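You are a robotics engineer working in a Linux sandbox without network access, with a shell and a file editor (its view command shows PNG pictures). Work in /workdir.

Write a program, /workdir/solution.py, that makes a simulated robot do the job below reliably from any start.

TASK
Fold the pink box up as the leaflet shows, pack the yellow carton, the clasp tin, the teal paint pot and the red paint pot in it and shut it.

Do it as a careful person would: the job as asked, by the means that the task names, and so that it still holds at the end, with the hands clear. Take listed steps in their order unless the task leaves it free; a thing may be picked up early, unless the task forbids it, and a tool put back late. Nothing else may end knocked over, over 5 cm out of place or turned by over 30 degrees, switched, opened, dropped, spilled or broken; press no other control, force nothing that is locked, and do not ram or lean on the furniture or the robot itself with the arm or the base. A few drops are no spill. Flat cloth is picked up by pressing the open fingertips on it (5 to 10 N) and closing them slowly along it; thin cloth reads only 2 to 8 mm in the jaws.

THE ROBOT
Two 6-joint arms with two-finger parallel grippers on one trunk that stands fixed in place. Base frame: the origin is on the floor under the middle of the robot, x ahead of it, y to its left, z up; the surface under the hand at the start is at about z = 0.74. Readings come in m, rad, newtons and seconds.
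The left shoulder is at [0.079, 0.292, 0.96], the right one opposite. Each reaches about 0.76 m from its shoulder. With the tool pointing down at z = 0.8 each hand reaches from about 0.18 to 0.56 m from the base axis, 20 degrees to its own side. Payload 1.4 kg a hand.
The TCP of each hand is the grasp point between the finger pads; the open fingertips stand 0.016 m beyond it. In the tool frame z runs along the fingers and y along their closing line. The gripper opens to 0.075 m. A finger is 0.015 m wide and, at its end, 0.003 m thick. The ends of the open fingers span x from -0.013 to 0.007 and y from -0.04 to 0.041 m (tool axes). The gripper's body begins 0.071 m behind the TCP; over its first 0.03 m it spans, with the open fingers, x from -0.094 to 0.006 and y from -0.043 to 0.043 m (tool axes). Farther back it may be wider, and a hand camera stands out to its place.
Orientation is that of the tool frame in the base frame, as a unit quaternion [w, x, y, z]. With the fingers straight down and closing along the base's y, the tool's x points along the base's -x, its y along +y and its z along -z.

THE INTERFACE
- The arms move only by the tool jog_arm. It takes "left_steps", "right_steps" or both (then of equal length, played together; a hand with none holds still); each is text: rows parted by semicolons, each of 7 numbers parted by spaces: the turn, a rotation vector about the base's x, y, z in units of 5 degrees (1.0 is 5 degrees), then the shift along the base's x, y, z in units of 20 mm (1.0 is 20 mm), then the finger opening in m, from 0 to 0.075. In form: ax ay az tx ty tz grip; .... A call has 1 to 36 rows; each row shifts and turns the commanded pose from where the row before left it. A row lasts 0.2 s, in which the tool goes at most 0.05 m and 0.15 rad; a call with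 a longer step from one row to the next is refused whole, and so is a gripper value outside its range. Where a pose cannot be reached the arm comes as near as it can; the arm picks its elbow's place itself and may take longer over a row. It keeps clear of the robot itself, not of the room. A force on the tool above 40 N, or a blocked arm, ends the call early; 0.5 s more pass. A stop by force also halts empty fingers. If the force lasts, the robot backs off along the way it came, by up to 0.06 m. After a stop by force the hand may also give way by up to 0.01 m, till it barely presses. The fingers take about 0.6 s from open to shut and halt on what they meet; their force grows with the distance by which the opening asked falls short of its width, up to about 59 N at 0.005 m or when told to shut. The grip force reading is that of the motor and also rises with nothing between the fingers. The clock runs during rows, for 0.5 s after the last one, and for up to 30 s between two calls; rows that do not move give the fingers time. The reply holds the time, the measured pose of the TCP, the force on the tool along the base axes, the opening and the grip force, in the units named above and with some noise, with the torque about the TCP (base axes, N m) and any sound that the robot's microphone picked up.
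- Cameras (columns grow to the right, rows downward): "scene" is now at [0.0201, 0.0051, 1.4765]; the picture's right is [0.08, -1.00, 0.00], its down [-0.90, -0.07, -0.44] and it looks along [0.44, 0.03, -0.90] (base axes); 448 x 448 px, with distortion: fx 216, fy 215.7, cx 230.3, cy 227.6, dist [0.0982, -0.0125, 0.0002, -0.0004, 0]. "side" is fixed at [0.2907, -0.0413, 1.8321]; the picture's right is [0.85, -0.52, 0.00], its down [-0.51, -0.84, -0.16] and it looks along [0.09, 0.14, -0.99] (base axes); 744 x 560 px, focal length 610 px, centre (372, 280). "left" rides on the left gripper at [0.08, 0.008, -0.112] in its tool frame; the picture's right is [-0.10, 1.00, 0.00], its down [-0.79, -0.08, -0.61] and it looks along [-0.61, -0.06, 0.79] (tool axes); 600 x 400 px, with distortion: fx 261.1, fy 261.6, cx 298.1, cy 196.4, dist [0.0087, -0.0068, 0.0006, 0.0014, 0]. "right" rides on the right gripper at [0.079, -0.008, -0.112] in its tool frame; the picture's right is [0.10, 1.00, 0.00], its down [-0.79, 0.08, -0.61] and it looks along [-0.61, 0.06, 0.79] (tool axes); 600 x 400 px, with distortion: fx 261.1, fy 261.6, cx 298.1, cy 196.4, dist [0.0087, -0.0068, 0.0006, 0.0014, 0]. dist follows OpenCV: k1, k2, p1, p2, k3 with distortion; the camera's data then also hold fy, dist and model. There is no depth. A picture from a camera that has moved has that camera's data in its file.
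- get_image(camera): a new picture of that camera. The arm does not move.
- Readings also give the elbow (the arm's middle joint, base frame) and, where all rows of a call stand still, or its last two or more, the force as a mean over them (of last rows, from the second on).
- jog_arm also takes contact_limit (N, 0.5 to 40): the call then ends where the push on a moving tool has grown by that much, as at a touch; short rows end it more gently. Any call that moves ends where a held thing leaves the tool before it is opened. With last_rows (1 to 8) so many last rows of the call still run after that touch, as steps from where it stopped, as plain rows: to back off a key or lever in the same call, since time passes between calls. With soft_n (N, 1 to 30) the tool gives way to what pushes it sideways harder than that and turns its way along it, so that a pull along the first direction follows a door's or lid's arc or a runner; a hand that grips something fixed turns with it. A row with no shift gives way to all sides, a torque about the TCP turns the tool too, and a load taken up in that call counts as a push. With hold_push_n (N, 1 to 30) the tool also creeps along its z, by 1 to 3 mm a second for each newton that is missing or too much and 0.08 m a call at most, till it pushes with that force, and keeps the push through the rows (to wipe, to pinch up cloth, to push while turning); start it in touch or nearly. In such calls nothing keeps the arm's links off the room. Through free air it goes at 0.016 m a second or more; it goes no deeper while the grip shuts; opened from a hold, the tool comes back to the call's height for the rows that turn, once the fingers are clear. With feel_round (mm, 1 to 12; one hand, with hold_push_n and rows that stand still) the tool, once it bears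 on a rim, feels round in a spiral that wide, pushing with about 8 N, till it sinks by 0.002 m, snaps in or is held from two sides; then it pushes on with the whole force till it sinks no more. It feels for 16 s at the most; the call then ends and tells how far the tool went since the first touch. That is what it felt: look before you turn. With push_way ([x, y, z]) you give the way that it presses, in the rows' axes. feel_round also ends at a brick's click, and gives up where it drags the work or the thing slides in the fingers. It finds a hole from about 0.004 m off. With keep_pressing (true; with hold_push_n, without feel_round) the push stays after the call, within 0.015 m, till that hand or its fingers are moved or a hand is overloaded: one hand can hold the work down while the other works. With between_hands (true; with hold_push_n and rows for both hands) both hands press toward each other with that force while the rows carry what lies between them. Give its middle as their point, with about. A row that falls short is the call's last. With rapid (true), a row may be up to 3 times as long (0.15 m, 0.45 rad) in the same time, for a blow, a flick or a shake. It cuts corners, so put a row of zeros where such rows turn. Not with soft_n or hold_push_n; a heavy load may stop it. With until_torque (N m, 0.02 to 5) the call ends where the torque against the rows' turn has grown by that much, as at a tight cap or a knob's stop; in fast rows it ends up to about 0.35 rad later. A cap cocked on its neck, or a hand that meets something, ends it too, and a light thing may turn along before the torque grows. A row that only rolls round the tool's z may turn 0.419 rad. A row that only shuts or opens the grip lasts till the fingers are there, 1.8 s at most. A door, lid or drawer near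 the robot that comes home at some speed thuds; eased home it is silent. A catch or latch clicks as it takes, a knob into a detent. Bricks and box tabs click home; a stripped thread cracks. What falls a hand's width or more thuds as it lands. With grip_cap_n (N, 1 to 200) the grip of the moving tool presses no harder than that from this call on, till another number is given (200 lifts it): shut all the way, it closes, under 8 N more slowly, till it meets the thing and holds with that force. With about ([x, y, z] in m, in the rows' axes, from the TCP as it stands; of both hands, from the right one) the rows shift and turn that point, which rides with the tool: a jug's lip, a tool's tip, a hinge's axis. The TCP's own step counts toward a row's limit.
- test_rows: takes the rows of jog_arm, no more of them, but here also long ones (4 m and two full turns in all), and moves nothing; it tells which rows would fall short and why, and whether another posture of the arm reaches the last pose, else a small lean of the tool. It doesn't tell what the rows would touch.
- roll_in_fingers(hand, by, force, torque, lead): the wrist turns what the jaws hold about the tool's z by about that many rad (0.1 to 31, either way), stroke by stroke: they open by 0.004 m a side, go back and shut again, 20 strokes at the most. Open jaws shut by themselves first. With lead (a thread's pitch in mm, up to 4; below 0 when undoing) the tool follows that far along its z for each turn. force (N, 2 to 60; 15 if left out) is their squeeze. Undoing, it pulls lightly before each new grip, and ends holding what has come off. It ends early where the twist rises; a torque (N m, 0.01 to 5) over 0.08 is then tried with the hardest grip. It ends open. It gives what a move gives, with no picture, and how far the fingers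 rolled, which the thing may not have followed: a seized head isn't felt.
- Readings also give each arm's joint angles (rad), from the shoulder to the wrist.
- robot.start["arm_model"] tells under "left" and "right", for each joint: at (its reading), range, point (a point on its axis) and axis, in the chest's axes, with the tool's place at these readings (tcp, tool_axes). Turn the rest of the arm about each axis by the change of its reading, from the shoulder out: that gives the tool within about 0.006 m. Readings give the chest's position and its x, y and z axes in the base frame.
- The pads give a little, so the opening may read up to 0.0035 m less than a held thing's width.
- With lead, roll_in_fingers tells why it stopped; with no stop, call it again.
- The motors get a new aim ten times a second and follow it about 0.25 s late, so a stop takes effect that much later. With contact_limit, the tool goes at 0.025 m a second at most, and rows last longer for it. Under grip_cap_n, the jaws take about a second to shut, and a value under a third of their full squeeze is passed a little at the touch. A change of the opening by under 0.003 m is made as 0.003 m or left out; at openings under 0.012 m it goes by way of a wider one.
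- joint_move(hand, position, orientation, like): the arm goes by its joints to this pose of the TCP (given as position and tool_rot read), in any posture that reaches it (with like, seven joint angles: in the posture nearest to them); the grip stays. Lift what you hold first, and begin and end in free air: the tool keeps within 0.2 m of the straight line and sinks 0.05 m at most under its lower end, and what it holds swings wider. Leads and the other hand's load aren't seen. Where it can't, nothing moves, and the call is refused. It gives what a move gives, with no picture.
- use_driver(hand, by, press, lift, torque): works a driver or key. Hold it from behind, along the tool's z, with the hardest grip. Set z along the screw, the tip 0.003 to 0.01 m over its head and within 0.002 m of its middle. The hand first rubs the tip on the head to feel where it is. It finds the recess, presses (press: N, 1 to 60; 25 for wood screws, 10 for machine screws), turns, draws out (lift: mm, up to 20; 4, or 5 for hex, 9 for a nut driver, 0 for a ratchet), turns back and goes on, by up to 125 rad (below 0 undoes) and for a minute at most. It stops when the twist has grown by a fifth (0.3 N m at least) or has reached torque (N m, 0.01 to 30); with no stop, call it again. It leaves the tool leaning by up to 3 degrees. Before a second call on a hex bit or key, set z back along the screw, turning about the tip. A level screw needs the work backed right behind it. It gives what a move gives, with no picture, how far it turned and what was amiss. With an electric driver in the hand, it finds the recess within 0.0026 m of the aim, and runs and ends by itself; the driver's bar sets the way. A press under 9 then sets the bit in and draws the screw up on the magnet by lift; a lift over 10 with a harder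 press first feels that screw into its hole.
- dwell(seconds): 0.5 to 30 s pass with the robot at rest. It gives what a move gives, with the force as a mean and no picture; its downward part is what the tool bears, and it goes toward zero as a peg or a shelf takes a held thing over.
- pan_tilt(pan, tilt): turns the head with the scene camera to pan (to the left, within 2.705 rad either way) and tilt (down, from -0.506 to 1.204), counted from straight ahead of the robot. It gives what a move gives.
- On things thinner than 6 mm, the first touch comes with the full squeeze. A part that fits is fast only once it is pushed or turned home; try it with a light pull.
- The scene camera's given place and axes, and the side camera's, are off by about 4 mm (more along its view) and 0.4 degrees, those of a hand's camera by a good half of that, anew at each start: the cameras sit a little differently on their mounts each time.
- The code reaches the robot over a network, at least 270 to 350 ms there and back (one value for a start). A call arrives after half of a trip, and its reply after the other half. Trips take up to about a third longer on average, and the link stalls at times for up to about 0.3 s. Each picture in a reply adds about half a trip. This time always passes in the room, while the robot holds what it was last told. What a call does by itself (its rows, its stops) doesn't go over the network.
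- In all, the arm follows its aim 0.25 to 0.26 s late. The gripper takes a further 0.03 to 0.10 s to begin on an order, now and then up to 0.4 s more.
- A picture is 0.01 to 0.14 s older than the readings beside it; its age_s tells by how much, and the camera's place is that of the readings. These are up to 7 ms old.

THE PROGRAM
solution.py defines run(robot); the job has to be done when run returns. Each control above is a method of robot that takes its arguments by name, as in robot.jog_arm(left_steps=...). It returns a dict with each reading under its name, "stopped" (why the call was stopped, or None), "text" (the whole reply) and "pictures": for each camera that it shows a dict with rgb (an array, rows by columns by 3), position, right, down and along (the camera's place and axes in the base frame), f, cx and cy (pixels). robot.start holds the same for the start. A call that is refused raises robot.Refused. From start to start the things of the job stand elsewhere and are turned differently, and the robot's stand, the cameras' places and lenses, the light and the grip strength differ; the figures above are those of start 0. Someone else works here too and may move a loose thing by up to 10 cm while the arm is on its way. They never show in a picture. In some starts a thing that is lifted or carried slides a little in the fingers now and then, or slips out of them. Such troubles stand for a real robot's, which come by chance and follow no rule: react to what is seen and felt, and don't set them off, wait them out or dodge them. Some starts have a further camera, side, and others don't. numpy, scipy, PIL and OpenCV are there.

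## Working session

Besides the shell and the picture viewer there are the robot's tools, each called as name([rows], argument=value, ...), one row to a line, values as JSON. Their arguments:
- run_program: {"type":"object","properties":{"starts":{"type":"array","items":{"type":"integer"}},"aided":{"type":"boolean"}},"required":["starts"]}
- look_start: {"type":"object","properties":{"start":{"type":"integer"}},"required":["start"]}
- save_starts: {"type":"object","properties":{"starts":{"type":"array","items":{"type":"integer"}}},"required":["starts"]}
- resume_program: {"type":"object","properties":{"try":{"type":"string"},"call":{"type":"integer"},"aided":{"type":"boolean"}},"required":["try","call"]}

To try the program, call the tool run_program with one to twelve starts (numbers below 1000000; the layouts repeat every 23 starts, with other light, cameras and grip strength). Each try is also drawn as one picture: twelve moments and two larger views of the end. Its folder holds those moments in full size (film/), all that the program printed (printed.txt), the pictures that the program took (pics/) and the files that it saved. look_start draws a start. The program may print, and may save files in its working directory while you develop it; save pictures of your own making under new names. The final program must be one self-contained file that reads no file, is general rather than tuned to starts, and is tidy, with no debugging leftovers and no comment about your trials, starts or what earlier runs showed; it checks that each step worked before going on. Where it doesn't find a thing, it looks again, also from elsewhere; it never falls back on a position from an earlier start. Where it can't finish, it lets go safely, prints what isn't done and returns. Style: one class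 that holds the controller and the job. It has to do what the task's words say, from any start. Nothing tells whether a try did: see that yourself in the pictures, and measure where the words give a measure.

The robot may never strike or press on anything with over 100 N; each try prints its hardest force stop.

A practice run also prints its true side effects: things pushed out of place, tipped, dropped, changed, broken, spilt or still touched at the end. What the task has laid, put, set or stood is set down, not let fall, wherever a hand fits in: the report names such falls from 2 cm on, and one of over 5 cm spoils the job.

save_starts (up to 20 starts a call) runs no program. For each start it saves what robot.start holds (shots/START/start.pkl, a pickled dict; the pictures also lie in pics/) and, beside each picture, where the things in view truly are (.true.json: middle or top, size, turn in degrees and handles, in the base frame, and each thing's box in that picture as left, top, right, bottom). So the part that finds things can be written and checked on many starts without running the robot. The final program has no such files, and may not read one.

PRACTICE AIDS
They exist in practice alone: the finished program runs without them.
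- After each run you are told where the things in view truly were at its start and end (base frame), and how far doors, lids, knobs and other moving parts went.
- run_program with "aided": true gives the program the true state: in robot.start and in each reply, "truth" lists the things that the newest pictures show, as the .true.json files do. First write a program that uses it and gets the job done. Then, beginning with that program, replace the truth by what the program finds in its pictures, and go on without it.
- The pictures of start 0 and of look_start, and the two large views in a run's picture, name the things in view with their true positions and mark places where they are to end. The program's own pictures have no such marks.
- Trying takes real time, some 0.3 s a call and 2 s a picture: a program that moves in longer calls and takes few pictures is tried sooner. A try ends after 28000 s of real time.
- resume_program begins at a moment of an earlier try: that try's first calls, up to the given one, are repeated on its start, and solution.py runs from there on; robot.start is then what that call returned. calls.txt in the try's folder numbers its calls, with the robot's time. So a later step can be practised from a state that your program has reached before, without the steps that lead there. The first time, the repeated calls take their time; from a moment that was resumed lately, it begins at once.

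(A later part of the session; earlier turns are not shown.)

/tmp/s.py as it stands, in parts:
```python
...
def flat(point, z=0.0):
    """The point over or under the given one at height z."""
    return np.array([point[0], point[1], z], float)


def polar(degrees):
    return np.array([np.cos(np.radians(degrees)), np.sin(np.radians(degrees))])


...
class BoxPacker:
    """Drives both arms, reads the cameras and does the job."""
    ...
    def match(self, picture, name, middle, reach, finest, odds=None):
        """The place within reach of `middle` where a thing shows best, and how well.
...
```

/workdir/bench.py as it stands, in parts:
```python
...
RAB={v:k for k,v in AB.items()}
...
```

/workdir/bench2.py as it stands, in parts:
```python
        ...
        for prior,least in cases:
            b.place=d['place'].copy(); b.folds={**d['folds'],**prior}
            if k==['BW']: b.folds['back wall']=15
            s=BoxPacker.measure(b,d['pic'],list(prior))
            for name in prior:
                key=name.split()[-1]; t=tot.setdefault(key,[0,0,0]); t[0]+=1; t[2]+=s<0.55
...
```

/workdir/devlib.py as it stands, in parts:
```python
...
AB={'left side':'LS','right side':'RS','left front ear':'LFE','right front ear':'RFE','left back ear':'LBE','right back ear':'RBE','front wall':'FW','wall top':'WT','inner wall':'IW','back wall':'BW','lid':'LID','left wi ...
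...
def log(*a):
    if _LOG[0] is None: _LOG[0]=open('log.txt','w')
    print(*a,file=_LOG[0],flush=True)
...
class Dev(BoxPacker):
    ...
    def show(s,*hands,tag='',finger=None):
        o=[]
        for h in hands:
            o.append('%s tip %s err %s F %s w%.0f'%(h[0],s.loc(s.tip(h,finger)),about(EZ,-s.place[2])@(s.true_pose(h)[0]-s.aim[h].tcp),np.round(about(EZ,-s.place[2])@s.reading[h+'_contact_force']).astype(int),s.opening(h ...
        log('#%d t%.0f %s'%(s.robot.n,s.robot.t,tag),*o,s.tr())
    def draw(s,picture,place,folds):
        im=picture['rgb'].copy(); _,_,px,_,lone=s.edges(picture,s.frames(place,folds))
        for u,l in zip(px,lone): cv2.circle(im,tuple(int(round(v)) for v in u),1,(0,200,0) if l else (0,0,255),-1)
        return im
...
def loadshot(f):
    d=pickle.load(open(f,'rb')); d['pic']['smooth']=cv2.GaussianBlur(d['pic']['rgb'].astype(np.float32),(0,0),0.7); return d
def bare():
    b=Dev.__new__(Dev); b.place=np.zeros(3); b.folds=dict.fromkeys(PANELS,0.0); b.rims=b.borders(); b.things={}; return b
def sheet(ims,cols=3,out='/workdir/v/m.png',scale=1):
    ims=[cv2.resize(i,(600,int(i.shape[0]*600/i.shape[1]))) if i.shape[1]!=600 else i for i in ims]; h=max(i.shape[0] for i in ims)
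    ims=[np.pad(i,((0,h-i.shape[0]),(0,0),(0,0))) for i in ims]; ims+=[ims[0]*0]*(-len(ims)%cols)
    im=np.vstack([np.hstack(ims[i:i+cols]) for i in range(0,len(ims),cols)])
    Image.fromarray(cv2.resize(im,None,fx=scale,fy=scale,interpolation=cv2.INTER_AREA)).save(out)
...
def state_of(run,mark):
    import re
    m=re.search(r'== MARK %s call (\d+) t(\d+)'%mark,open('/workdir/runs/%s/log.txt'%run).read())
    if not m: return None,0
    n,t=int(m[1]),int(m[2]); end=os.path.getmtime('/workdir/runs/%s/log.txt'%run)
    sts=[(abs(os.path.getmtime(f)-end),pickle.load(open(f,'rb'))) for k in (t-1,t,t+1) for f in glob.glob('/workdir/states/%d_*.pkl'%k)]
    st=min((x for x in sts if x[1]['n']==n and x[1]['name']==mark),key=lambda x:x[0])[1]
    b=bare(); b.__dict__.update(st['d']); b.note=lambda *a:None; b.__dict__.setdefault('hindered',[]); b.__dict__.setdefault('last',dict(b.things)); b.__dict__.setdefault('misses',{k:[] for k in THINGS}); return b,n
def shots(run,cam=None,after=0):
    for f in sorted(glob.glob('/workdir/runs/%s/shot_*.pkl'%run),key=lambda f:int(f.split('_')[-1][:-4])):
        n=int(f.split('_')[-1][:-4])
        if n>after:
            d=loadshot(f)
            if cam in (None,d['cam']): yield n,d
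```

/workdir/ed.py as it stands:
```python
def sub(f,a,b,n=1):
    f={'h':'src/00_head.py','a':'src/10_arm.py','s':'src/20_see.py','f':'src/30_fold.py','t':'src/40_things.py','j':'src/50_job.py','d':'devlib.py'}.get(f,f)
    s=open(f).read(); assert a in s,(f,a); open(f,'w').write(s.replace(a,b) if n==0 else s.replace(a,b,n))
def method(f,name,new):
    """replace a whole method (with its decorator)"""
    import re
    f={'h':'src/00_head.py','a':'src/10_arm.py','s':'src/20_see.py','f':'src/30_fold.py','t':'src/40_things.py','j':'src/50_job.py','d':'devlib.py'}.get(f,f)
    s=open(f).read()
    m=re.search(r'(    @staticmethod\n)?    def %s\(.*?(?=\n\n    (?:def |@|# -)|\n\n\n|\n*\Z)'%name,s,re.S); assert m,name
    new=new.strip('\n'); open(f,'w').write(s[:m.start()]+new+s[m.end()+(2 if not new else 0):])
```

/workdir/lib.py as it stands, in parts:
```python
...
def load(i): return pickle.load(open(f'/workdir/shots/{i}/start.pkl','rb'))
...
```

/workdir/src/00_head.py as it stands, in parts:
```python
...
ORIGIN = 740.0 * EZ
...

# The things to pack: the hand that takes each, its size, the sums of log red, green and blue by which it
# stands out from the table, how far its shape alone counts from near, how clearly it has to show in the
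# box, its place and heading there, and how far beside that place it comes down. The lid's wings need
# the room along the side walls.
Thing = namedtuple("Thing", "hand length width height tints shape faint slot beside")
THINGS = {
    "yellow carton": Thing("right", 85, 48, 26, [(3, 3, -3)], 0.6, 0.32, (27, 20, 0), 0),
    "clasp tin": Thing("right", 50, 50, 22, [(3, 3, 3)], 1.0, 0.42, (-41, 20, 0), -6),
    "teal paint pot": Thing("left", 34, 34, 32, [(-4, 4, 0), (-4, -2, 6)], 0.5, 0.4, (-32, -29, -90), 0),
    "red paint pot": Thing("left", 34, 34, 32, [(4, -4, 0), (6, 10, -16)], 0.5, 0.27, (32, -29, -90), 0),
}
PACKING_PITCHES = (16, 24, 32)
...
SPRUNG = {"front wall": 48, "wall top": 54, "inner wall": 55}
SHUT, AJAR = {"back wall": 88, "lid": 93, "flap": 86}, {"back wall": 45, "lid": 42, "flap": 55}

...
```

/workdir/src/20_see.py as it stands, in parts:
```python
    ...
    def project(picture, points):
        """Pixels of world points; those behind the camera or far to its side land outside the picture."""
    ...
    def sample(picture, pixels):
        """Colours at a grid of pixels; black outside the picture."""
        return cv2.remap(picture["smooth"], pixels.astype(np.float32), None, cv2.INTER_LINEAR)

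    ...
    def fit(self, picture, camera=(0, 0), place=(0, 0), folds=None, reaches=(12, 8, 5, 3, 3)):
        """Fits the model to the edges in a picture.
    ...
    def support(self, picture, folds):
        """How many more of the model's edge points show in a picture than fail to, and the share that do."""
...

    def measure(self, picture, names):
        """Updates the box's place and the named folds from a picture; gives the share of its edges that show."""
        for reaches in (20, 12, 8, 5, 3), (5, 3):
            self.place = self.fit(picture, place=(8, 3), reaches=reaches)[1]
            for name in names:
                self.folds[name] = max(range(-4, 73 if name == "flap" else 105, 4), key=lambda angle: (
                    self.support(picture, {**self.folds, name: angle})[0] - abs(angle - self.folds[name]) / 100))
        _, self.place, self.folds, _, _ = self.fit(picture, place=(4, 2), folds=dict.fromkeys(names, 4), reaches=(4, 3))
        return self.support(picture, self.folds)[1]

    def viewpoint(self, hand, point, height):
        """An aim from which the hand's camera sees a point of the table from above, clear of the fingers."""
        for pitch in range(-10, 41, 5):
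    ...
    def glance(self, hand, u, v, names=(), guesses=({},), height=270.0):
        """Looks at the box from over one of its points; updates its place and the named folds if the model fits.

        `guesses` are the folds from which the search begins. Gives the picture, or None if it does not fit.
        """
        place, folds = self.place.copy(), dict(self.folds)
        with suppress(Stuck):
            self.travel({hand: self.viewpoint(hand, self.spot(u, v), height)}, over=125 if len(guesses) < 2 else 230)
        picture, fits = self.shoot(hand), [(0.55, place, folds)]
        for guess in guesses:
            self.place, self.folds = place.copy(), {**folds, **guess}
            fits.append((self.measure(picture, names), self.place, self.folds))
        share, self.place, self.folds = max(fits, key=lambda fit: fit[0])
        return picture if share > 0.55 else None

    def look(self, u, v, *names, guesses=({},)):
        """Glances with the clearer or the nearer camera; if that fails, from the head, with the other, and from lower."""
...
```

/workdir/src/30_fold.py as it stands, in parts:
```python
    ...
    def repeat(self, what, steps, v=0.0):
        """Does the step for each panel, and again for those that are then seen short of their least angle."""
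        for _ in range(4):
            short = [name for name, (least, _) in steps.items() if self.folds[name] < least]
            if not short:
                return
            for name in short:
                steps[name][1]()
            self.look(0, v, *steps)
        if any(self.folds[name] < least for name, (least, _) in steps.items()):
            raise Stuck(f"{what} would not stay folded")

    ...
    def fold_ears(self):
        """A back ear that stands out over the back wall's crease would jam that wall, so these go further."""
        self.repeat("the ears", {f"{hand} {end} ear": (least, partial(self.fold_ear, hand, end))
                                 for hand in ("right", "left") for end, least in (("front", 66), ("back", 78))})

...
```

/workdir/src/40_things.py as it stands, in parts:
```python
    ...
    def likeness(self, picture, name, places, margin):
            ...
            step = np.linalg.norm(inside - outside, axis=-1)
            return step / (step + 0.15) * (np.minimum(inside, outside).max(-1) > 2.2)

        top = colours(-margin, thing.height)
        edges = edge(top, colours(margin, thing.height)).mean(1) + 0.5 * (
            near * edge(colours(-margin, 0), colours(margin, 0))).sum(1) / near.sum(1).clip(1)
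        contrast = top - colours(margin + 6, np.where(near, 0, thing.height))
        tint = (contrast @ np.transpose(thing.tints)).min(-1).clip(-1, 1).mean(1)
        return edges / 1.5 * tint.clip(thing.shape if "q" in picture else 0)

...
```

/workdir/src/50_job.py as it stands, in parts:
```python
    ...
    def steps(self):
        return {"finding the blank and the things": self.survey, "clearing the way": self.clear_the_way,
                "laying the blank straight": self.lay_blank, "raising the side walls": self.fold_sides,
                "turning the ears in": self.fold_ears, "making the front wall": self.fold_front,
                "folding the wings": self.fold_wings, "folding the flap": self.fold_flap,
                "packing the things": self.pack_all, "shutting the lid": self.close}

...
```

View /workdir/v/m.png

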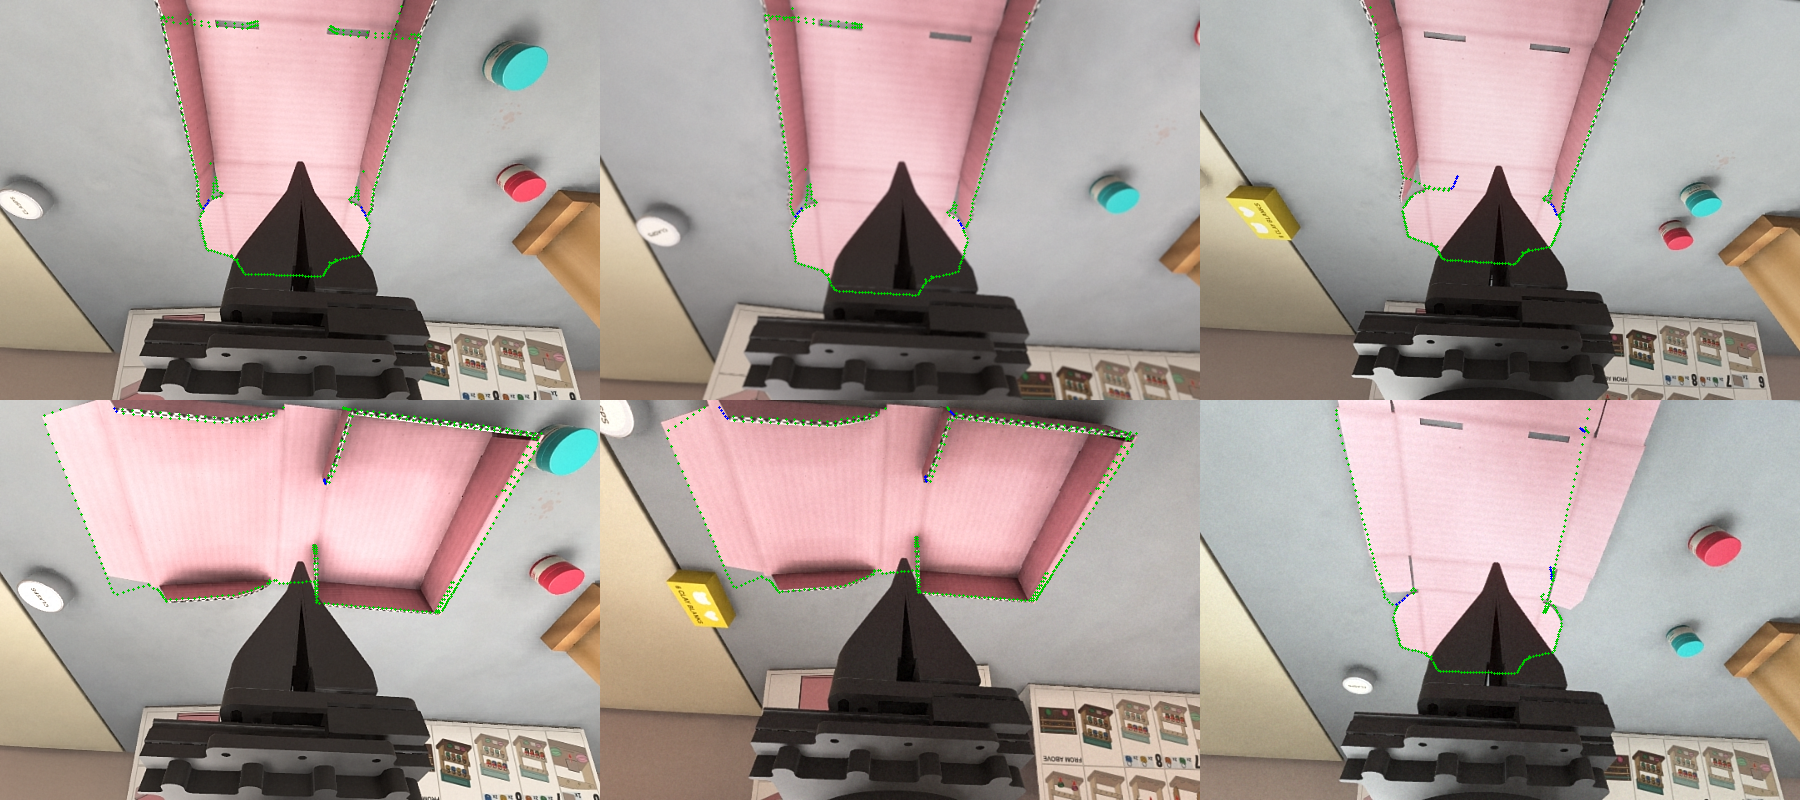

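```bash
cd /workdir && cat > e8.py <<'E'
from ed import *
method('s','measure','''
    def measure(self, picture, names):
        """Updates the box's place and the named folds from a picture; gives the share of its edges that show."""
        for reaches in (20, 12, 8, 5, 3), (5, 3):
            self.place = self.fit(picture, place=(8, 3), reaches=reaches)[1]
            for name in names:
                most = next((angle for end, angle in SPRINGS_BACK.items() if name.endswith(end)), 104)
                self.folds[name] = max(range(-16, most + 1, 4), key=lambda angle: (
                    self.support(picture, {**self.folds, name: angle})[0] - abs(angle - self.folds[name]) / 100))
        _, self.place, self.folds, _, _ = self.fit(picture, place=(4, 2), folds=dict.fromkeys(names, 4), reaches=(4, 3))
        return self.support(picture, self.folds)[1]
''')
sub('h','''SHUT, AJAR =''','''# The angles to which panels that nothing holds spring back at least.
SPRINGS_BACK = {"side": 88, "front ear": 84, "flap": 64}
SHUT, AJAR =''')
sub('s','''over=125 if len(guesses) < 2 else 230)''','''over=230 if "lid" in names else 125)''')
sub('f','''            for name in short:
                steps[name][1]()
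            self.look(0, v, *steps)''','''            before = dict(self.folds)
            for name in short:
                steps[name][1]()
            self.look(0, v, *steps, guesses=({}, before))''')
E
python e8.py; grep -n "guesses" src/*.py
python - <<'E'
s=open('/workdir/bench2.py').read()
s=s.replace("""            b.place=d['place'].copy(); b.folds={**d['folds'],**prior}
            if k==['BW']: b.folds['back wall']=15
            s=BoxPacker.measure(b,d['pic'],list(prior))
""","""            fits=[]
            for g in prior,{q:(15 if 'side' in q else 0) for q in prior}:
                b.place=d['place'].copy(); b.folds={**d['folds'],**g}
                if k==['BW']: b.folds['back wall']=T['back wall']['now']
                if 'ear' in list(prior)[0]: b.folds.update({q:T[q]['now'] for q in ('left side','right side')})
                fits.append((BoxPacker.measure(b,d['pic'],list(prior)),b.folds))
            s,b.folds=max(fits,key=lambda f:f[0])
""")
open('/workdir/bench2.py','w').write(s)
E
cat > v6.py <<'E'
import re,glob,numpy as np
A={}
for f in glob.glob('runs/0[789]*/log.txt')+glob.glob('runs/06*/log.txt'):
    for l in open(f):
        if 'LOOK' in l:
            for k,a,t in re.findall(r'([A-Z]+) (-?\d+)/(-?\d+)',l): A.setdefault(k,[]).append(int(t))
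for k,v in A.items(): print(k,len(v),np.sort(v)[-8:],np.sort(v)[:4])
E
python v6.py
R=$(cut -d' ' -f1 /tmp/v2.txt | head -30| tr '\n' ' '); R2=$(cut -d' ' -f1 /tmp/v2.txt | sed -n 31,60p | tr '\n' ' ')
(timeout 560 python bench2.py 0 $R > /tmp/c1.txt 2>&1 & timeout 560 python bench2.py 0 $R2 > /tmp/c2.txt 2>&1; wait); tail -n 25 /tmp/c1.txt /tmp/c2.txt
```

```text
src/20_see.py:240:    def glance(self, hand, u, v, names=(), guesses=({},), height=270.0):
src/20_see.py:243:        `guesses` are the folds from which the search begins. Gives the picture, or None if it does not fit.
src/20_see.py:249:        for guess in guesses:
src/20_see.py:255:    def look(self, u, v, *names, guesses=({},)):
src/20_see.py:268:            picture = self.glance(hand, u, v, names, guesses, height)
src/30_fold.py:205:            self.look(0, v, *steps, guesses=({}, before))
src/30_fold.py:361:            self.look(0, -40, "front wall", guesses=(SPRUNG, TRAY))
src/50_job.py:43:        picture = self.look(0, 0, "back wall", "lid", guesses=(SHUT, AJAR))
LS 157 [82 82 82 82 82 82 82 83] [20 21 21 21]
RS 157 [84 84 84 84 84 84 85 85] [12 13 13 13]
RFE 74 [81 81 81 81 82 82 82 86] [77 77 77 77]
RBE 74 [87 88 88 88 88 89 89 89] [79 79 80 80]
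LFE 74 [81 81 81 82 82 83 83 83] [77 77 77 78]
LBE 74 [88 88 88 89 89 90 90 90] [79 80 80 80]
FW 21 [52 52 90 90 90 90 90 90] [51 51 51 52]
BW 305 [90 90 90 90 90 90 90 90] [11 11 11 11]
LW 80 [100 100 100 100 100 100 100 100] [ 1 45 52 52]
RW 78 [100 100 100 100 101 101 101 101] [97 98 98 98]
FL 68 [55 56 56 56 57 57 57 57] [ 0 48 49 49]
LID 146 [95 95 95 95 95 95 95 95] [31 31 32 32]
==> /tmp/c1.txt <==
{'side': [66, 0, np.int64(0)], 'ear': [128, 0, np.int64(0)], 'wing': [58, 0, np.int64(0)], 'flap': [29, 0, np.int64(0)]}

==> /tmp/c2.txt <==
{'side': [62, 0, np.int64(0)], 'ear': [124, 0, np.int64(0)], 'wing': [60, 0, np.int64(0)], 'flap': [32, 0, np.int64(0)]}
```

```bash
cd /workdir && cat > bench3.py <<'E'
"""false rejects: logged looks after a fold, with both guesses"""
from bench import *
b=bare(); E={}
for run in sys.argv[1:]:
    L=open('runs/%s/log.txt'%run).read()
    looks={int(m[1]):m[2] for m in re.finditer(r'LOOK #(\d+) share.*\]([^\]\n]*)',L)}
    for n,d in shots(run):
        if n not in looks or d['cam']=='scene': continue
        T=d['T']; names=[RAB[k] for k in looks[n].split()[::2]]
        if not names or names[0] in ('back wall','front wall'): continue
        fits=[]; first='side' in names[0] and d['folds'][names[0]]<30
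        for g in [{}]+([] if first else [{q:(15 if 'side' in q else 0) for q in names}]):
            b.place=d['place'].copy(); b.folds={**d['folds'],**g}
            fits.append((BoxPacker.measure(b,d['pic'],names),b.folds))
        s,f=max(fits,key=lambda f:f[0])
        for k in names:
            e=f[k]-T[k]['now']; E.setdefault(('first ' if first else '')+k.split(' ',1)[-1],[]).append(e)
            if (e<-6 or e>14) and s>0.55: print(run,n,k,'%.0f/%.0f share %.2f'%(f[k],T[k]['now'],s),[round(x[0],2) for x in fits],flush=True)
for k,v in E.items(): print(k,len(v),np.percentile(v,[0,5,50,95,100]))
E
R=$(cut -d' ' -f1 /tmp/v2.txt | head -37| tr '\n' ' '); R2=$(cut -d' ' -f1 /tmp/v2.txt | sed -n 38,74p | tr '\n' ' ')
(timeout 570 python bench3.py $R > /tmp/c1.txt 2>&1 & timeout 570 python bench3.py $R2 > /tmp/c2.txt 2>&1; wait); tail -n 25 /tmp/c1.txt /tmp/c2.txt
```

```text
==> /tmp/c1.txt <==
092_start122 438 flap 31/0 share 0.75 [np.float32(0.75), np.float32(0.75)]
092_start125 112 left side 12/21 share 0.95 [np.float32(0.95)]
092_start128 234 right front ear 0/79 share 0.92 [np.float32(0.92), np.float32(0.92)]
077_start85 154 left side 14/21 share 1.00 [np.float32(1.0)]
077_start90 121 left side 14/22 share 0.99 [np.float32(0.99)]
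077_start96 156 left side 11/21 share 0.99 [np.float32(0.99)]
first side 82 [-9.7 -5.9 -0.7  3.2  5.2]
side 78 [-2.6 -1.7  0.2  2.3  3. ]
front ear 72 [-79.2  -1.    0.9   2.5   5.4]
back ear 72 [-3.8 -3.3 -0.6  2.2  2.7]
wing 73 [-2.8  1.7  3.   4.2  5.1]
flap 36 [ 2.5  2.8  4.8  6.5 30.8]

==> /tmp/c2.txt <==
068_start81 230 left back ear 76/82 share 0.87 [np.float32(0.87), np.float32(0.87)]
068_start82 121 left side 14/21 share 0.93 [np.float32(0.93)]
068_start86 225 left back ear 75/81 share 0.86 [np.float32(0.85), np.float32(0.86)]
065_start66 127 left side 14/21 share 0.90 [np.float32(0.9)]
065_start73 183 left side 15/21 share 0.98 [np.float32(0.98)]
065_start75 186 right back ear 76/83 share 0.81 [np.float32(0.81), np.float32(0.77)]
065_start78 210 right back ear 78/84 share 0.82 [np.float32(0.82), np.float32(0.78)]
060_start50 515 left wing 86/64 share 0.77 [np.float32(0.77), np.float32(0.77)]
058_start52 113 left side 15/21 share 0.99 [np.float32(0.99)]
058_start52 293 left wing -6/1 share 0.97 [np.float32(0.97), np.float32(0.97)]
058_start52 312 left wing -6/1 share 0.97 [np.float32(0.97), np.float32(0.97)]
058_start58 209 left back ear 78/84 share 0.87 [np.float32(0.87), np.float32(0.86)]
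first side 72 [-7.3 -5.8  0.   4.2 10.6]
side 76 [-2.2 -1.6  0.1  1.5  2.3]
front ear 72 [-1.3 -1.   0.3  1.6  4.2]
back ear 72 [-7.3 -6.2 -1.2  0.9  1.3]
wing 93 [-7.2  0.2  3.   4.5 22.2]
flap 34 [-0.2  2.   3.7  5.9  6.9]
```

```bash
cd /workdir && grep "LOOK #2[0-9][0-9]" runs/092_start128/log.txt; cat > v5.py <<'E'
from devlib import *
b=bare(); ims=[]
for run,n in (('092_start128',234),('068_start81',230),('092_start122',438)):
    d=loadshot('runs/%s/shot_%03d.pkl'%(run,n)); b.place=d['place'].copy(); b.folds={**d['folds']}
    names=[k for k in PANELS if ('flap' if n==438 else 'ear') in k]
    s=BoxPacker.measure(b,d['pic'],names); ims.append(b.draw(d['pic'],b.place,b.folds))
    print(run,n,round(s,2),[(AB[k],round(b.folds[k]),round(d['T'][k]['now'])) for k in names],[(AB[k],round(b.folds[k]),round(d['T'][k]['now'])) for k in ('left side','right side')])
    for k in names: print('   ',AB[k],[round(b.support(d['pic'],{**b.folds,k:a})[0]) for a in range(-16,105,4)])
sheet(ims,3)
E
python v5.py
```

```text
   LOOK #234 share 0.88 [374.6   9.7 -94.1] err [-1.4  0.7 -0.1] RFE 94/79 RBE 84/85 LFE 81/80 LBE 87/86
   LOOK #248 share 0.80 [412.9  -1.1 -45.3] err [-2.1 -0.1 -0.3] 
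   LOOK #288 share 0.92 [355.   -0.2 -90.2] err [ 0.   0.8 -0.2] BW 17/16
092_start128 234 0.92 [('LFE', 80, 80), ('RFE', 80, 79), ('LBE', 87, 86), ('RBE', 84, 85)] [('LS', 81, 79), ('RS', 82, 78)]
    LFE [80, 80, 79, 79, 79, 79, 79, 79, 79, 79, 79, 79, 79, 80, 80, 80, 81, 80, 80, 80, 81, 82, 79, 82, 103, 87, 83, 98, 92, 77, 77]
    RFE [103, 103, 103, 103, 103, 103, 103, 103, 103, 103, 103, 103, 103, 103, 103, 103, 103, 103, 103, 103, 103, 103, 103, 103, 103, 101, 98, 107, 107, 97, 97]
    LBE [87, 87, 88, 87, 87, 85, 86, 85, 86, 86, 86, 87, 87, 88, 89, 90, 90, 91, 92, 93, 92, 93, 94, 95, 100, 102, 103, 97, 92, 91, 91]
    RBE [87, 87, 88, 88, 87, 86, 86, 86, 87, 87, 87, 88, 88, 90, 90, 90, 91, 91, 93, 93, 93, 93, 95, 99, 102, 103, 99, 96, 92, 91, 90]
068_start81 230 0.87 [('LFE', 79, 78), ('RFE', 81, 80), ('LBE', 76, 82), ('RBE', 79, 80)] [('LS', 81, 77), ('RS', 83, 79)]
    LFE [87, 88, 88, 88, 88, 88, 88, 88, 88, 88, 88, 90, 90, 91, 91, 90, 90, 90, 89, 89, 89, 89, 89, 99, 105, 95, 92, 100, 97, 89, 91]
    RFE [81, 81, 81, 81, 81, 81, 81, 81, 81, 81, 81, 81, 81, 82, 81, 81, 81, 81, 82, 82, 82, 84, 84, 83, 105, 92, 82, 98, 89, 76, 79]
    LBE [90, 91, 91, 91, 91, 89, 89, 90, 90, 90, 91, 92, 93, 94, 94, 94, 96, 96, 97, 97, 98, 100, 103, 105, 104, 102, 97, 96, 91, 92, 91]
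    RBE [89, 89, 90, 90, 89, 87, 87, 87, 88, 88, 88, 89, 89, 89, 91, 91, 92, 93, 94, 95, 95, 97, 101, 105, 105, 100, 97, 92, 91, 91, 92]
092_start122 438 0.75 [('FL', 31, 0)] [('LS', 90, 90), ('RS', 90, 89)]
    FL [114, 110, 109, 109, 109, 108, 108, 108, 108, 108, 112, 117, 117, 117, 109, 110, 111, 111, 112, 112, 111, 112, 111, 110, 113, 109, 109, 104, 101, 102, 97]
```

View /workdir/v/m.png

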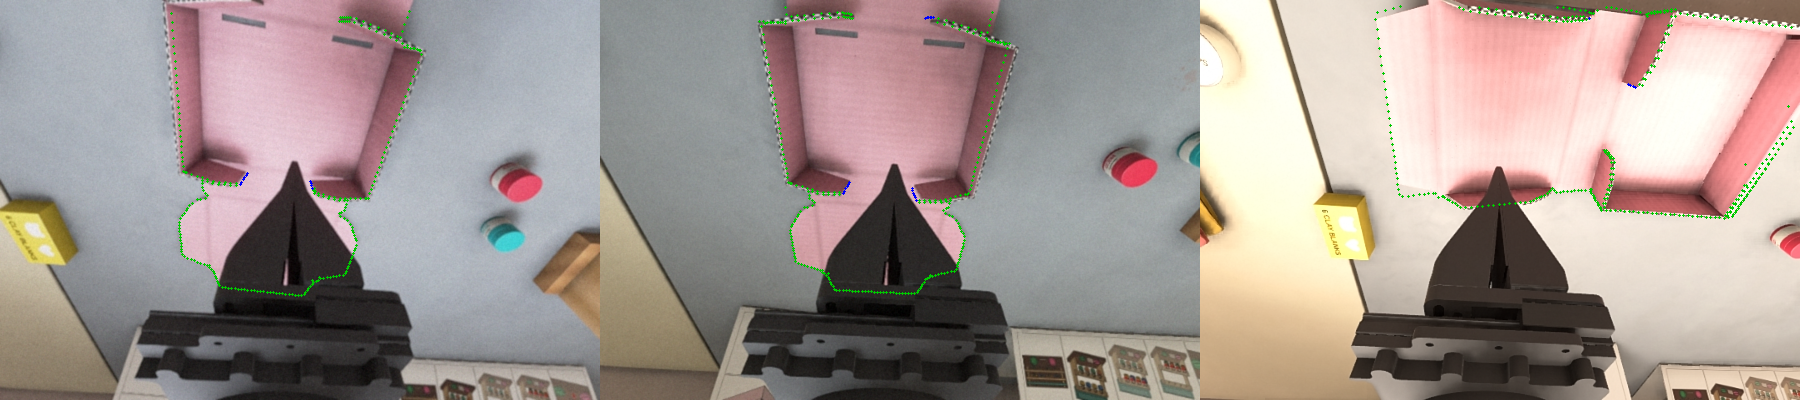

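```bash
cd /workdir && cat > e9.py <<'E'
from ed import *
sub('f','''for end, least in (("front", 66), ("back", 78))})''','''for end, least in (("front", 66), ("back", 78))}, -15)''')
E
python e9.py
cat > bench4.py <<'E'
"""true and false scores of the things in the spy pictures"""
from bench import *
out=[]
for run in sys.argv[2:]:
    L=open('runs/%s/log.txt'%run).read(); b,_=state_of(run,'survey')
    if b is None: continue
    b.things={}
    seen=re.findall(r'note seen ([a-z ]+) \[',L)
    looks={int(m[1]) for m in re.finditer(r'LOOK #(\d+)',L)}; end=int(re.search(r'MARK survey call (\d+)',L)[1])
    for n,d in shots(run,'right',end):
        if n in looks or n+1 in looks or 'clasp tin' not in d['fresh']: continue
        t=d['T']['clasp tin']; c=np.array(t['centre'])*1e3-ORIGIN; p=d['pic']
        if np.linalg.norm(d['aim']['right'].tcp[:2]-c[:2])>90 or t['tilt']>8: continue
        b.place,b.folds=d['place'],d['folds']
        pl,s=b.match(p,'clasp tin',c,16,1.3)
        b.things={'yellow carton':flat(c)}
        old=BoxPacker.gap; b.gap=lambda name,place,points: np.linalg.norm(points[...,:2]-place[:2],axis=-1)-30
        fp,fs=b.match(p,'clasp tin',c,130,1.3); del b.gap; b.things={}
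        out.append(dict(run=run,n=n,true=pl,false=fp,s=s,fs=fs))
pickle.dump(out,open('/tmp/tin%s.pkl'%sys.argv[1],'wb'))
E
R=$(cut -d' ' -f1 /tmp/v2.txt | head -37| tr '\n' ' '); R2=$(cut -d' ' -f1 /tmp/v2.txt | sed -n 38,74p | tr '\n' ' ')
(timeout 570 python bench4.py 1 $R & timeout 570 python bench4.py 2 $R2; wait); python - <<'E'
import pickle,numpy as np
o=pickle.load(open('/tmp/tin1.pkl','rb'))+pickle.load(open('/tmp/tin2.pkl','rb'))
np.set_printoptions(precision=2)
print(len(o),np.percentile([x['s'] for x in o],[0,1,5,25,50,95]),np.percentile([x['fs'] for x in o],[5,50,75,95,99,100]))
E
```

```text
378 [0.28 0.33 0.55 0.62 0.67 0.72] [0.36 0.49 0.57 0.66 0.68 0.69]
```

```bash
cd /workdir && cat > v7.py <<'E'
from devlib import *
b=bare()
o=pickle.load(open('/tmp/tin1.pkl','rb'))+pickle.load(open('/tmp/tin2.pkl','rb'))
nm=polar(np.arange(0,360,15)).T; F={'true':[],'false':[]}; ims=[]
for x in o:
    d=loadshot('runs/%s/shot_%03d.pkl'%(x['run'],x['n'])); p=d['pic']
    for k in F:
        def col(r): return np.log(b.sample(p,b.project(p,np.c_[x[k][:2]+r*nm,np.full(24,22.)])[None])[0]+8)
        i,out,deep=col(23.7),col(26.3),col(20)
        st=np.linalg.norm(i-out,axis=1); e=st/(st+.15)
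        white=np.log(np.percentile(p['smooth'][::8,::8].min(-1),90)+8)
        F[k].append([x['s' if k=='true' else 'fs'],np.percentile(e,25),np.linalg.norm(deep-np.median(deep,0),axis=1).mean(),np.median(np.linalg.norm(deep-np.median(deep,0),axis=1)),np.median(deep.min(1))-white])
    if (x['s']<0.45 or x['fs']>0.68) and len(ims)<9:
        im=p['rgb'].copy()
        for k,c in (('true',(0,200,0)),('false',(255,0,0))):
            for u in b.project(p,np.c_[x[k][:2]+25*nm,np.full(24,22.)]): cv2.circle(im,tuple(int(v) for v in u),1,c,-1)
        cv2.putText(im,'%s %d %.2f %.2f'%(x['run'],x['n'],x['s'],x['fs']),(5,390),0,0.6,(255,255,0),2); ims.append(im)
np.set_printoptions(precision=2)
for k in F: print(k); print(np.percentile(F[k],[1,5,25,50,75,95,99],axis=0).T)
sheet(ims,3,scale=0.8)
E
python v7.py
```

```text
true
[[ 0.33  0.55  0.62  0.67  0.69  0.72  0.74]
 [ 0.07  0.34  0.53  0.62  0.66  0.72  0.76]
 [ 0.    0.02  0.04  0.1   0.2   0.27  1.07]
 [ 0.    0.01  0.03  0.09  0.2   0.27  0.31]
 [-0.21 -0.17  0.02  0.09  0.12  0.19  0.22]]
false
[[ 0.35  0.36  0.4   0.49  0.57  0.66  0.68]
 [ 0.04  0.07  0.12  0.26  0.43  0.64  0.66]
 [ 0.06  0.1   0.35  0.54  0.64  0.86  1.12]
 [ 0.03  0.06  0.15  0.36  0.56  0.71  0.85]
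 [-2.01 -1.81 -1.35 -1.2  -0.89 -0.14  0.01]]
```

View /workdir/v/m.png

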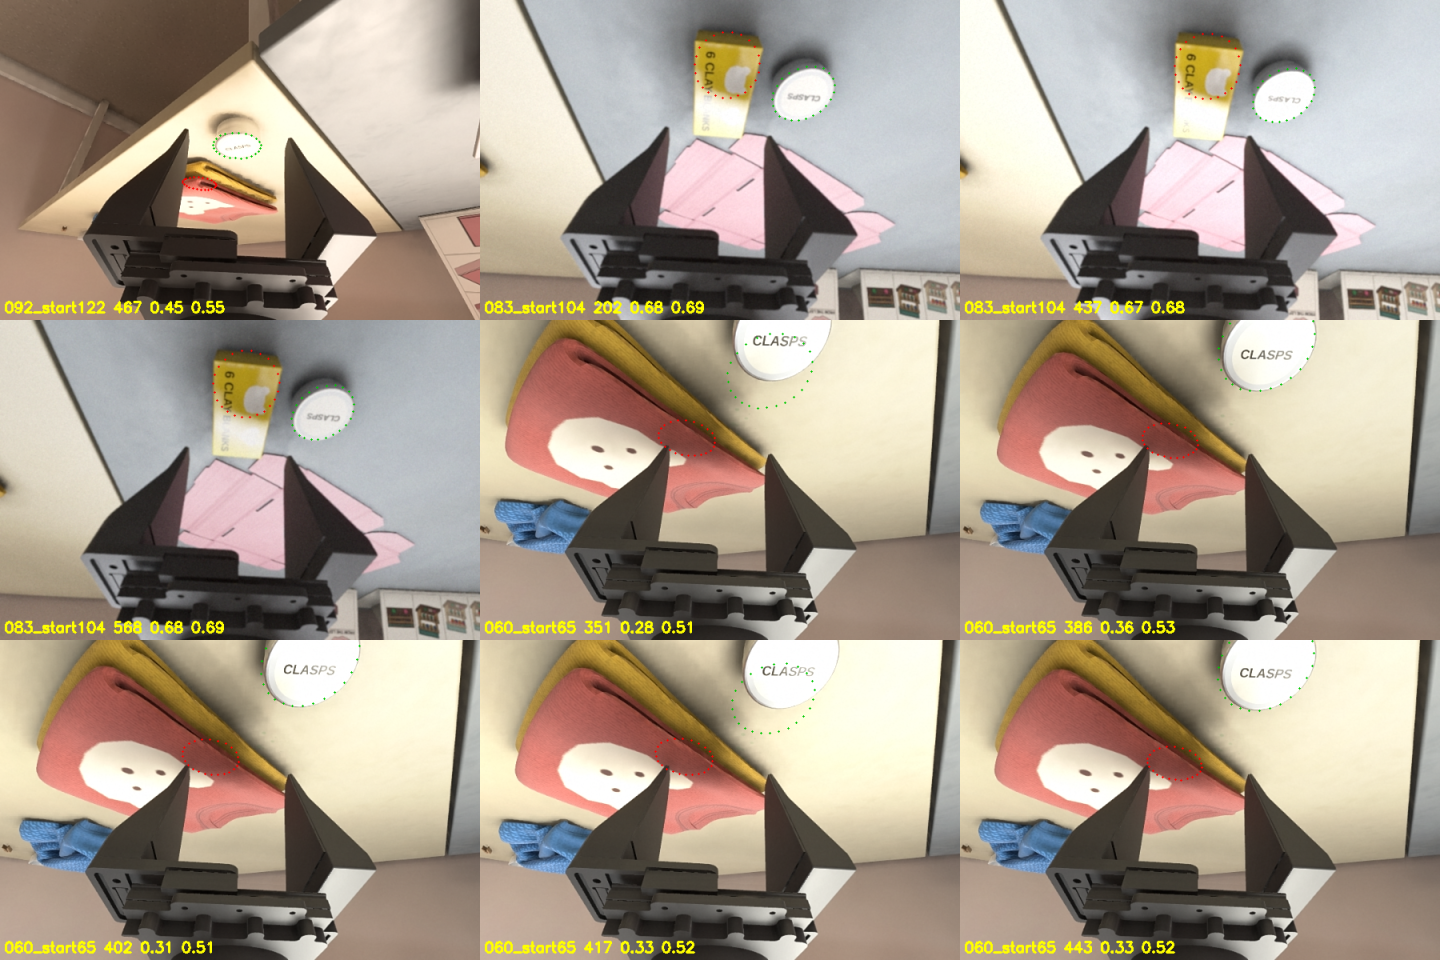

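```bash
cd /workdir && cat > e10.py <<'E'
from ed import *
sub('t','''        return edges / 1.5 * tint.clip(thing.shape if "q" in picture else 0)''','''        white = np.log(np.percentile(picture["smooth"][::8, ::8].min(-1), 90) + 8)
        hue = (1.6 + 2 * (np.median(top.min(-1), 1) - white)).clip(0.2, 1) if thing.white else 1
        return edges / 1.5 * hue * tint.clip(thing.shape if "q" in picture else 0)''')
sub('h','''# The things to pack: the hand that takes each, its size, the sums of log red, green and blue by which it
# stands out from the table, how far its shape alone counts from near, how clearly it has to show in the
# box, its place and heading there, and how far beside that place it comes down. The lid's wings need
# the room along the side walls.
Thing = namedtuple("Thing", "hand length width height tints shape faint slot beside")
THINGS = {
    "yellow carton": Thing("right", 85, 48, 26, [(3, 3, -3)], 0.6, 0.32, (27, 20, 0), 0),
    "clasp tin": Thing("right", 50, 50, 22, [(3, 3, 3)], 1.0, 0.42, (-41, 20, 0), -6),
    "teal paint pot": Thing("left", 34, 34, 32, [(-4, 4, 0), (-4, -2, 6)], 0.5, 0.4, (-32, -29, -90), 0),
    "red paint pot": Thing("left", 34, 34, 32, [(4, -4, 0), (6, 10, -16)], 0.5, 0.27, (32, -29, -90), 0),
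}''','''# The things to pack: the hand that takes each, its size, the sums of log red, green and blue by which it
# stands out from the table, whether its top is white, how far its shape alone counts from near, how clearly
# it has to show in the box, its place and heading there, and how far beside that place it comes down.
# The lid's wings need the room along the side walls.
Thing = namedtuple("Thing", "hand length width height tints white shape faint slot beside")
THINGS = {
    "yellow carton": Thing("right", 85, 48, 26, [(3, 3, -3)], False, 0.6, 0.32, (27, 20, 0), 0),
    "clasp tin": Thing("right", 50, 50, 22, [(3, 3, 3)], True, 1.0, 0.42, (-41, 20, 0), -6),
    "teal paint pot": Thing("left", 34, 34, 32, [(-4, 4, 0), (-4, -2, 6)], False, 0.5, 0.4, (-32, -29, -90), 0),
    "red paint pot": Thing("left", 34, 34, 32, [(4, -4, 0), (6, 10, -16)], False, 0.5, 0.27, (32, -29, -90), 0),
}''')
E
python e10.py; cp /tmp/tin1.pkl /tmp/tin1o.pkl; cp /tmp/tin2.pkl /tmp/tin2o.pkl
R=$(cut -d' ' -f1 /tmp/v2.txt | head -37| tr '\n' ' '); R2=$(cut -d' ' -f1 /tmp/v2.txt | sed -n 38,74p | tr '\n' ' ')
(timeout 570 python bench4.py 1 $R & timeout 570 python bench4.py 2 $R2; wait); python - <<'E'
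import pickle,numpy as np
o=pickle.load(open('/tmp/tin1.pkl','rb'))+pickle.load(open('/tmp/tin2.pkl','rb'))
np.set_printoptions(precision=2)
print(len(o),np.percentile([x['s'] for x in o],[0,1,5,25,50,95]),np.percentile([x['fs'] for x in o],[5,50,75,95,99,100]))
for x in o:
    if x['fs']>0.5 or x['s']<0.5: print(x['run'],x['n'],'%.2f %.2f'%(x['s'],x['fs']),x['true'][:2],x['false'][:2])
E
```

```text
378 [0.28 0.32 0.55 0.62 0.67 0.72] [0.31 0.4  0.45 0.54 0.55 0.58]
092_start122 465 0.49 0.49 [ 362.  -346.5] [ 318.  -303.5]
092_start122 467 0.45 0.49 [ 364.  -343.5] [ 316. -288.]
083_start104 60 0.66 0.55 [ 260.  -101.5] [ 265.5 -168. ]
083_start104 73 0.68 0.51 [ 260.5 -102.5] [ 299.5 -169.5]
083_start104 76 0.68 0.55 [ 261. -102.] [ 266.  -168.5]
083_start104 89 0.67 0.51 [ 262.  -102.5] [ 300. -169.]
083_start104 92 0.68 0.54 [ 261. -102.] [ 266.  -168.5]
083_start104 105 0.68 0.51 [ 261. -102.] [ 299.5 -169. ]
083_start104 108 0.68 0.54 [ 261. -102.] [ 266.  -168.5]
083_start104 123 0.69 0.51 [ 261.  -101.5] [ 299.5 -169. ]
083_start104 125 0.67 0.55 [ 260.  -101.5] [ 264.  -167.5]
083_start104 141 0.68 0.56 [ 261. -102.] [ 266.  -168.5]
083_start104 154 0.67 0.53 [ 261.  -102.5] [ 301. -170.]
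083_start104 157 0.69 0.53 [ 260. -101.] [ 265.5 -167.5]
083_start104 186 0.68 0.52 [ 260.5 -102. ] [ 299.5 -169.5]
083_start104 189 0.68 0.56 [ 260.5 -102. ] [ 265.5 -168.5]
083_start104 202 0.68 0.52 [ 260.5 -101.5] [ 299.  -168.5]
083_start104 205 0.68 0.54 [ 260. -101.] [ 267. -167.]
083_start104 218 0.68 0.53 [ 259.5 -101.5] [ 298.5 -169. ]
083_start104 221 0.68 0.52 [ 260. -101.] [ 265. -167.]
083_start104 240 0.68 0.52 [ 260.5 -101.5] [ 299. -169.]
083_start104 242 0.68 0.51 [ 260.  -101.5] [ 266.5 -167.5]
083_start104 254 0.67 0.53 [ 261.  -102.5] [ 299.5 -170. ]
083_start104 256 0.68 0.54 [ 260. -101.] [ 266.5 -166.5]
083_start104 272 0.68 0.54 [ 260.5 -101.5] [ 267.  -167.5]
083_start104 286 0.67 0.50 [ 260.5 -102.5] [ 299. -170.]
083_start104 289 0.67 0.54 [ 260.5 -102. ] [ 266. -168.]
083_start104 302 0.68 0.53 [ 260. -102.] [ 299. -169.]
083_start104 305 0.69 0.55 [ 261. -102.] [ 267. -168.]
083_start104 317 0.68 0.51 [ 260.5 -102.5] [ 299.5 -169. ]
083_start104 319 0.68 0.51 [ 260. -101.] [ 266. -168.]
083_start104 335 0.68 0.54 [ 260.5 -102.5] [ 267.  -168.5]
083_start104 349 0.69 0.52 [ 260.5 -101.5] [ 299.5 -169. ]
083_start104 352 0.69 0.58 [ 260. -101.] [ 265.5 -167.5]
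083_start104 366 0.69 0.54 [ 261. -102.] [ 299.5 -170. ]
083_start104 370 0.68 0.51 [ 260.5 -101.5] [ 301.  -168.5]
083_start104 384 0.68 0.54 [ 260.  -101.5] [ 267.  -167.5]
083_start104 400 0.68 0.51 [ 260.5 -102. ] [ 267. -168.]
083_start104 416 0.68 0.55 [ 259.5 -101.5] [ 265.  -167.5]
083_start104 440 0.68 0.50 [ 260.  -100.5] [ 301. -167.]
083_start104 453 0.68 0.51 [ 261. -102.] [ 301. -170.]
083_start104 456 0.67 0.55 [ 260. -101.] [ 264.5 -167. ]
083_start104 469 0.69 0.52 [ 260.  -101.5] [ 300.5 -169. ]
083_start104 472 0.69 0.52 [ 260.5 -102. ] [ 267.5 -168.5]
083_start104 487 0.67 0.51 [ 261. -102.] [ 263.5 -168.5]
083_start104 490 0.68 0.53 [ 260.5 -102. ] [ 265.  -167.5]
083_start104 507 0.68 0.51 [ 261.  -102.5] [ 268. -168.]
083_start104 520 0.68 0.50 [ 261.  -102.5] [ 299.5 -170. ]
083_start104 523 0.67 0.57 [ 260.5 -102. ] [ 265.5 -168. ]
083_start104 539 0.69 0.50 [ 260. -101.] [ 300.5 -168. ]
083_start104 555 0.67 0.54 [ 261. -102.] [ 266.  -168.5]
083_start104 568 0.68 0.54 [ 260.  -101.5] [ 299.5 -169. ]
083_start104 571 0.69 0.52 [ 260.5 -101. ] [ 267. -167.]
083_start104 587 0.67 0.52 [ 260.5 -101. ] [ 267. -167.]
083_start104 600 0.69 0.52 [ 261. -102.] [ 300. -169.]
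083_start104 617 0.68 0.53 [ 260. -101.] [ 299.  -168.5]
083_start105 383 0.67 0.53 [ 329.5 -298. ] [ 317. -306.]
083_start105 386 0.67 0.53 [ 329. -298.] [ 317. -306.]
077_start85 401 0.60 0.52 [ 339.5 -287.5] [ 315.  -360.5]
077_start85 404 0.60 0.53 [ 336.5 -290. ] [ 332.5 -360. ]
060_start60 75 0.45 0.47 [ 278. -223.] [ 265.5 -113. ]
060_start65 351 0.28 0.34 [ 320.5 -468.5] [ 349. -493.]
060_start65 366 0.49 0.39 [ 303.5 -454. ] [ 287.5 -494.5]
060_start65 386 0.33 0.34 [ 305.  -453.5] [ 334.5 -484.5]
060_start65 402 0.30 0.32 [ 303.5 -453.5] [ 345.5 -500. ]
060_start65 417 0.33 0.32 [ 319. -471.] [ 355.5 -493.5]
060_start65 443 0.32 0.34 [ 305.  -455.5] [ 342.5 -498. ]
060_start65 457 0.32 0.34 [ 302.5 -453. ] [ 333.5 -484. ]
060_start65 472 0.50 0.40 [ 304. -455.] [ 292.5 -494. ]
060_start65 492 0.32 0.33 [ 323.5 -466.5] [ 344. -497.]
060_start65 529 0.32 0.33 [ 304.5 -454.5] [ 324.5 -486.5]
060_start65 574 0.32 0.32 [ 305. -455.] [ 354.5 -494.5]
```

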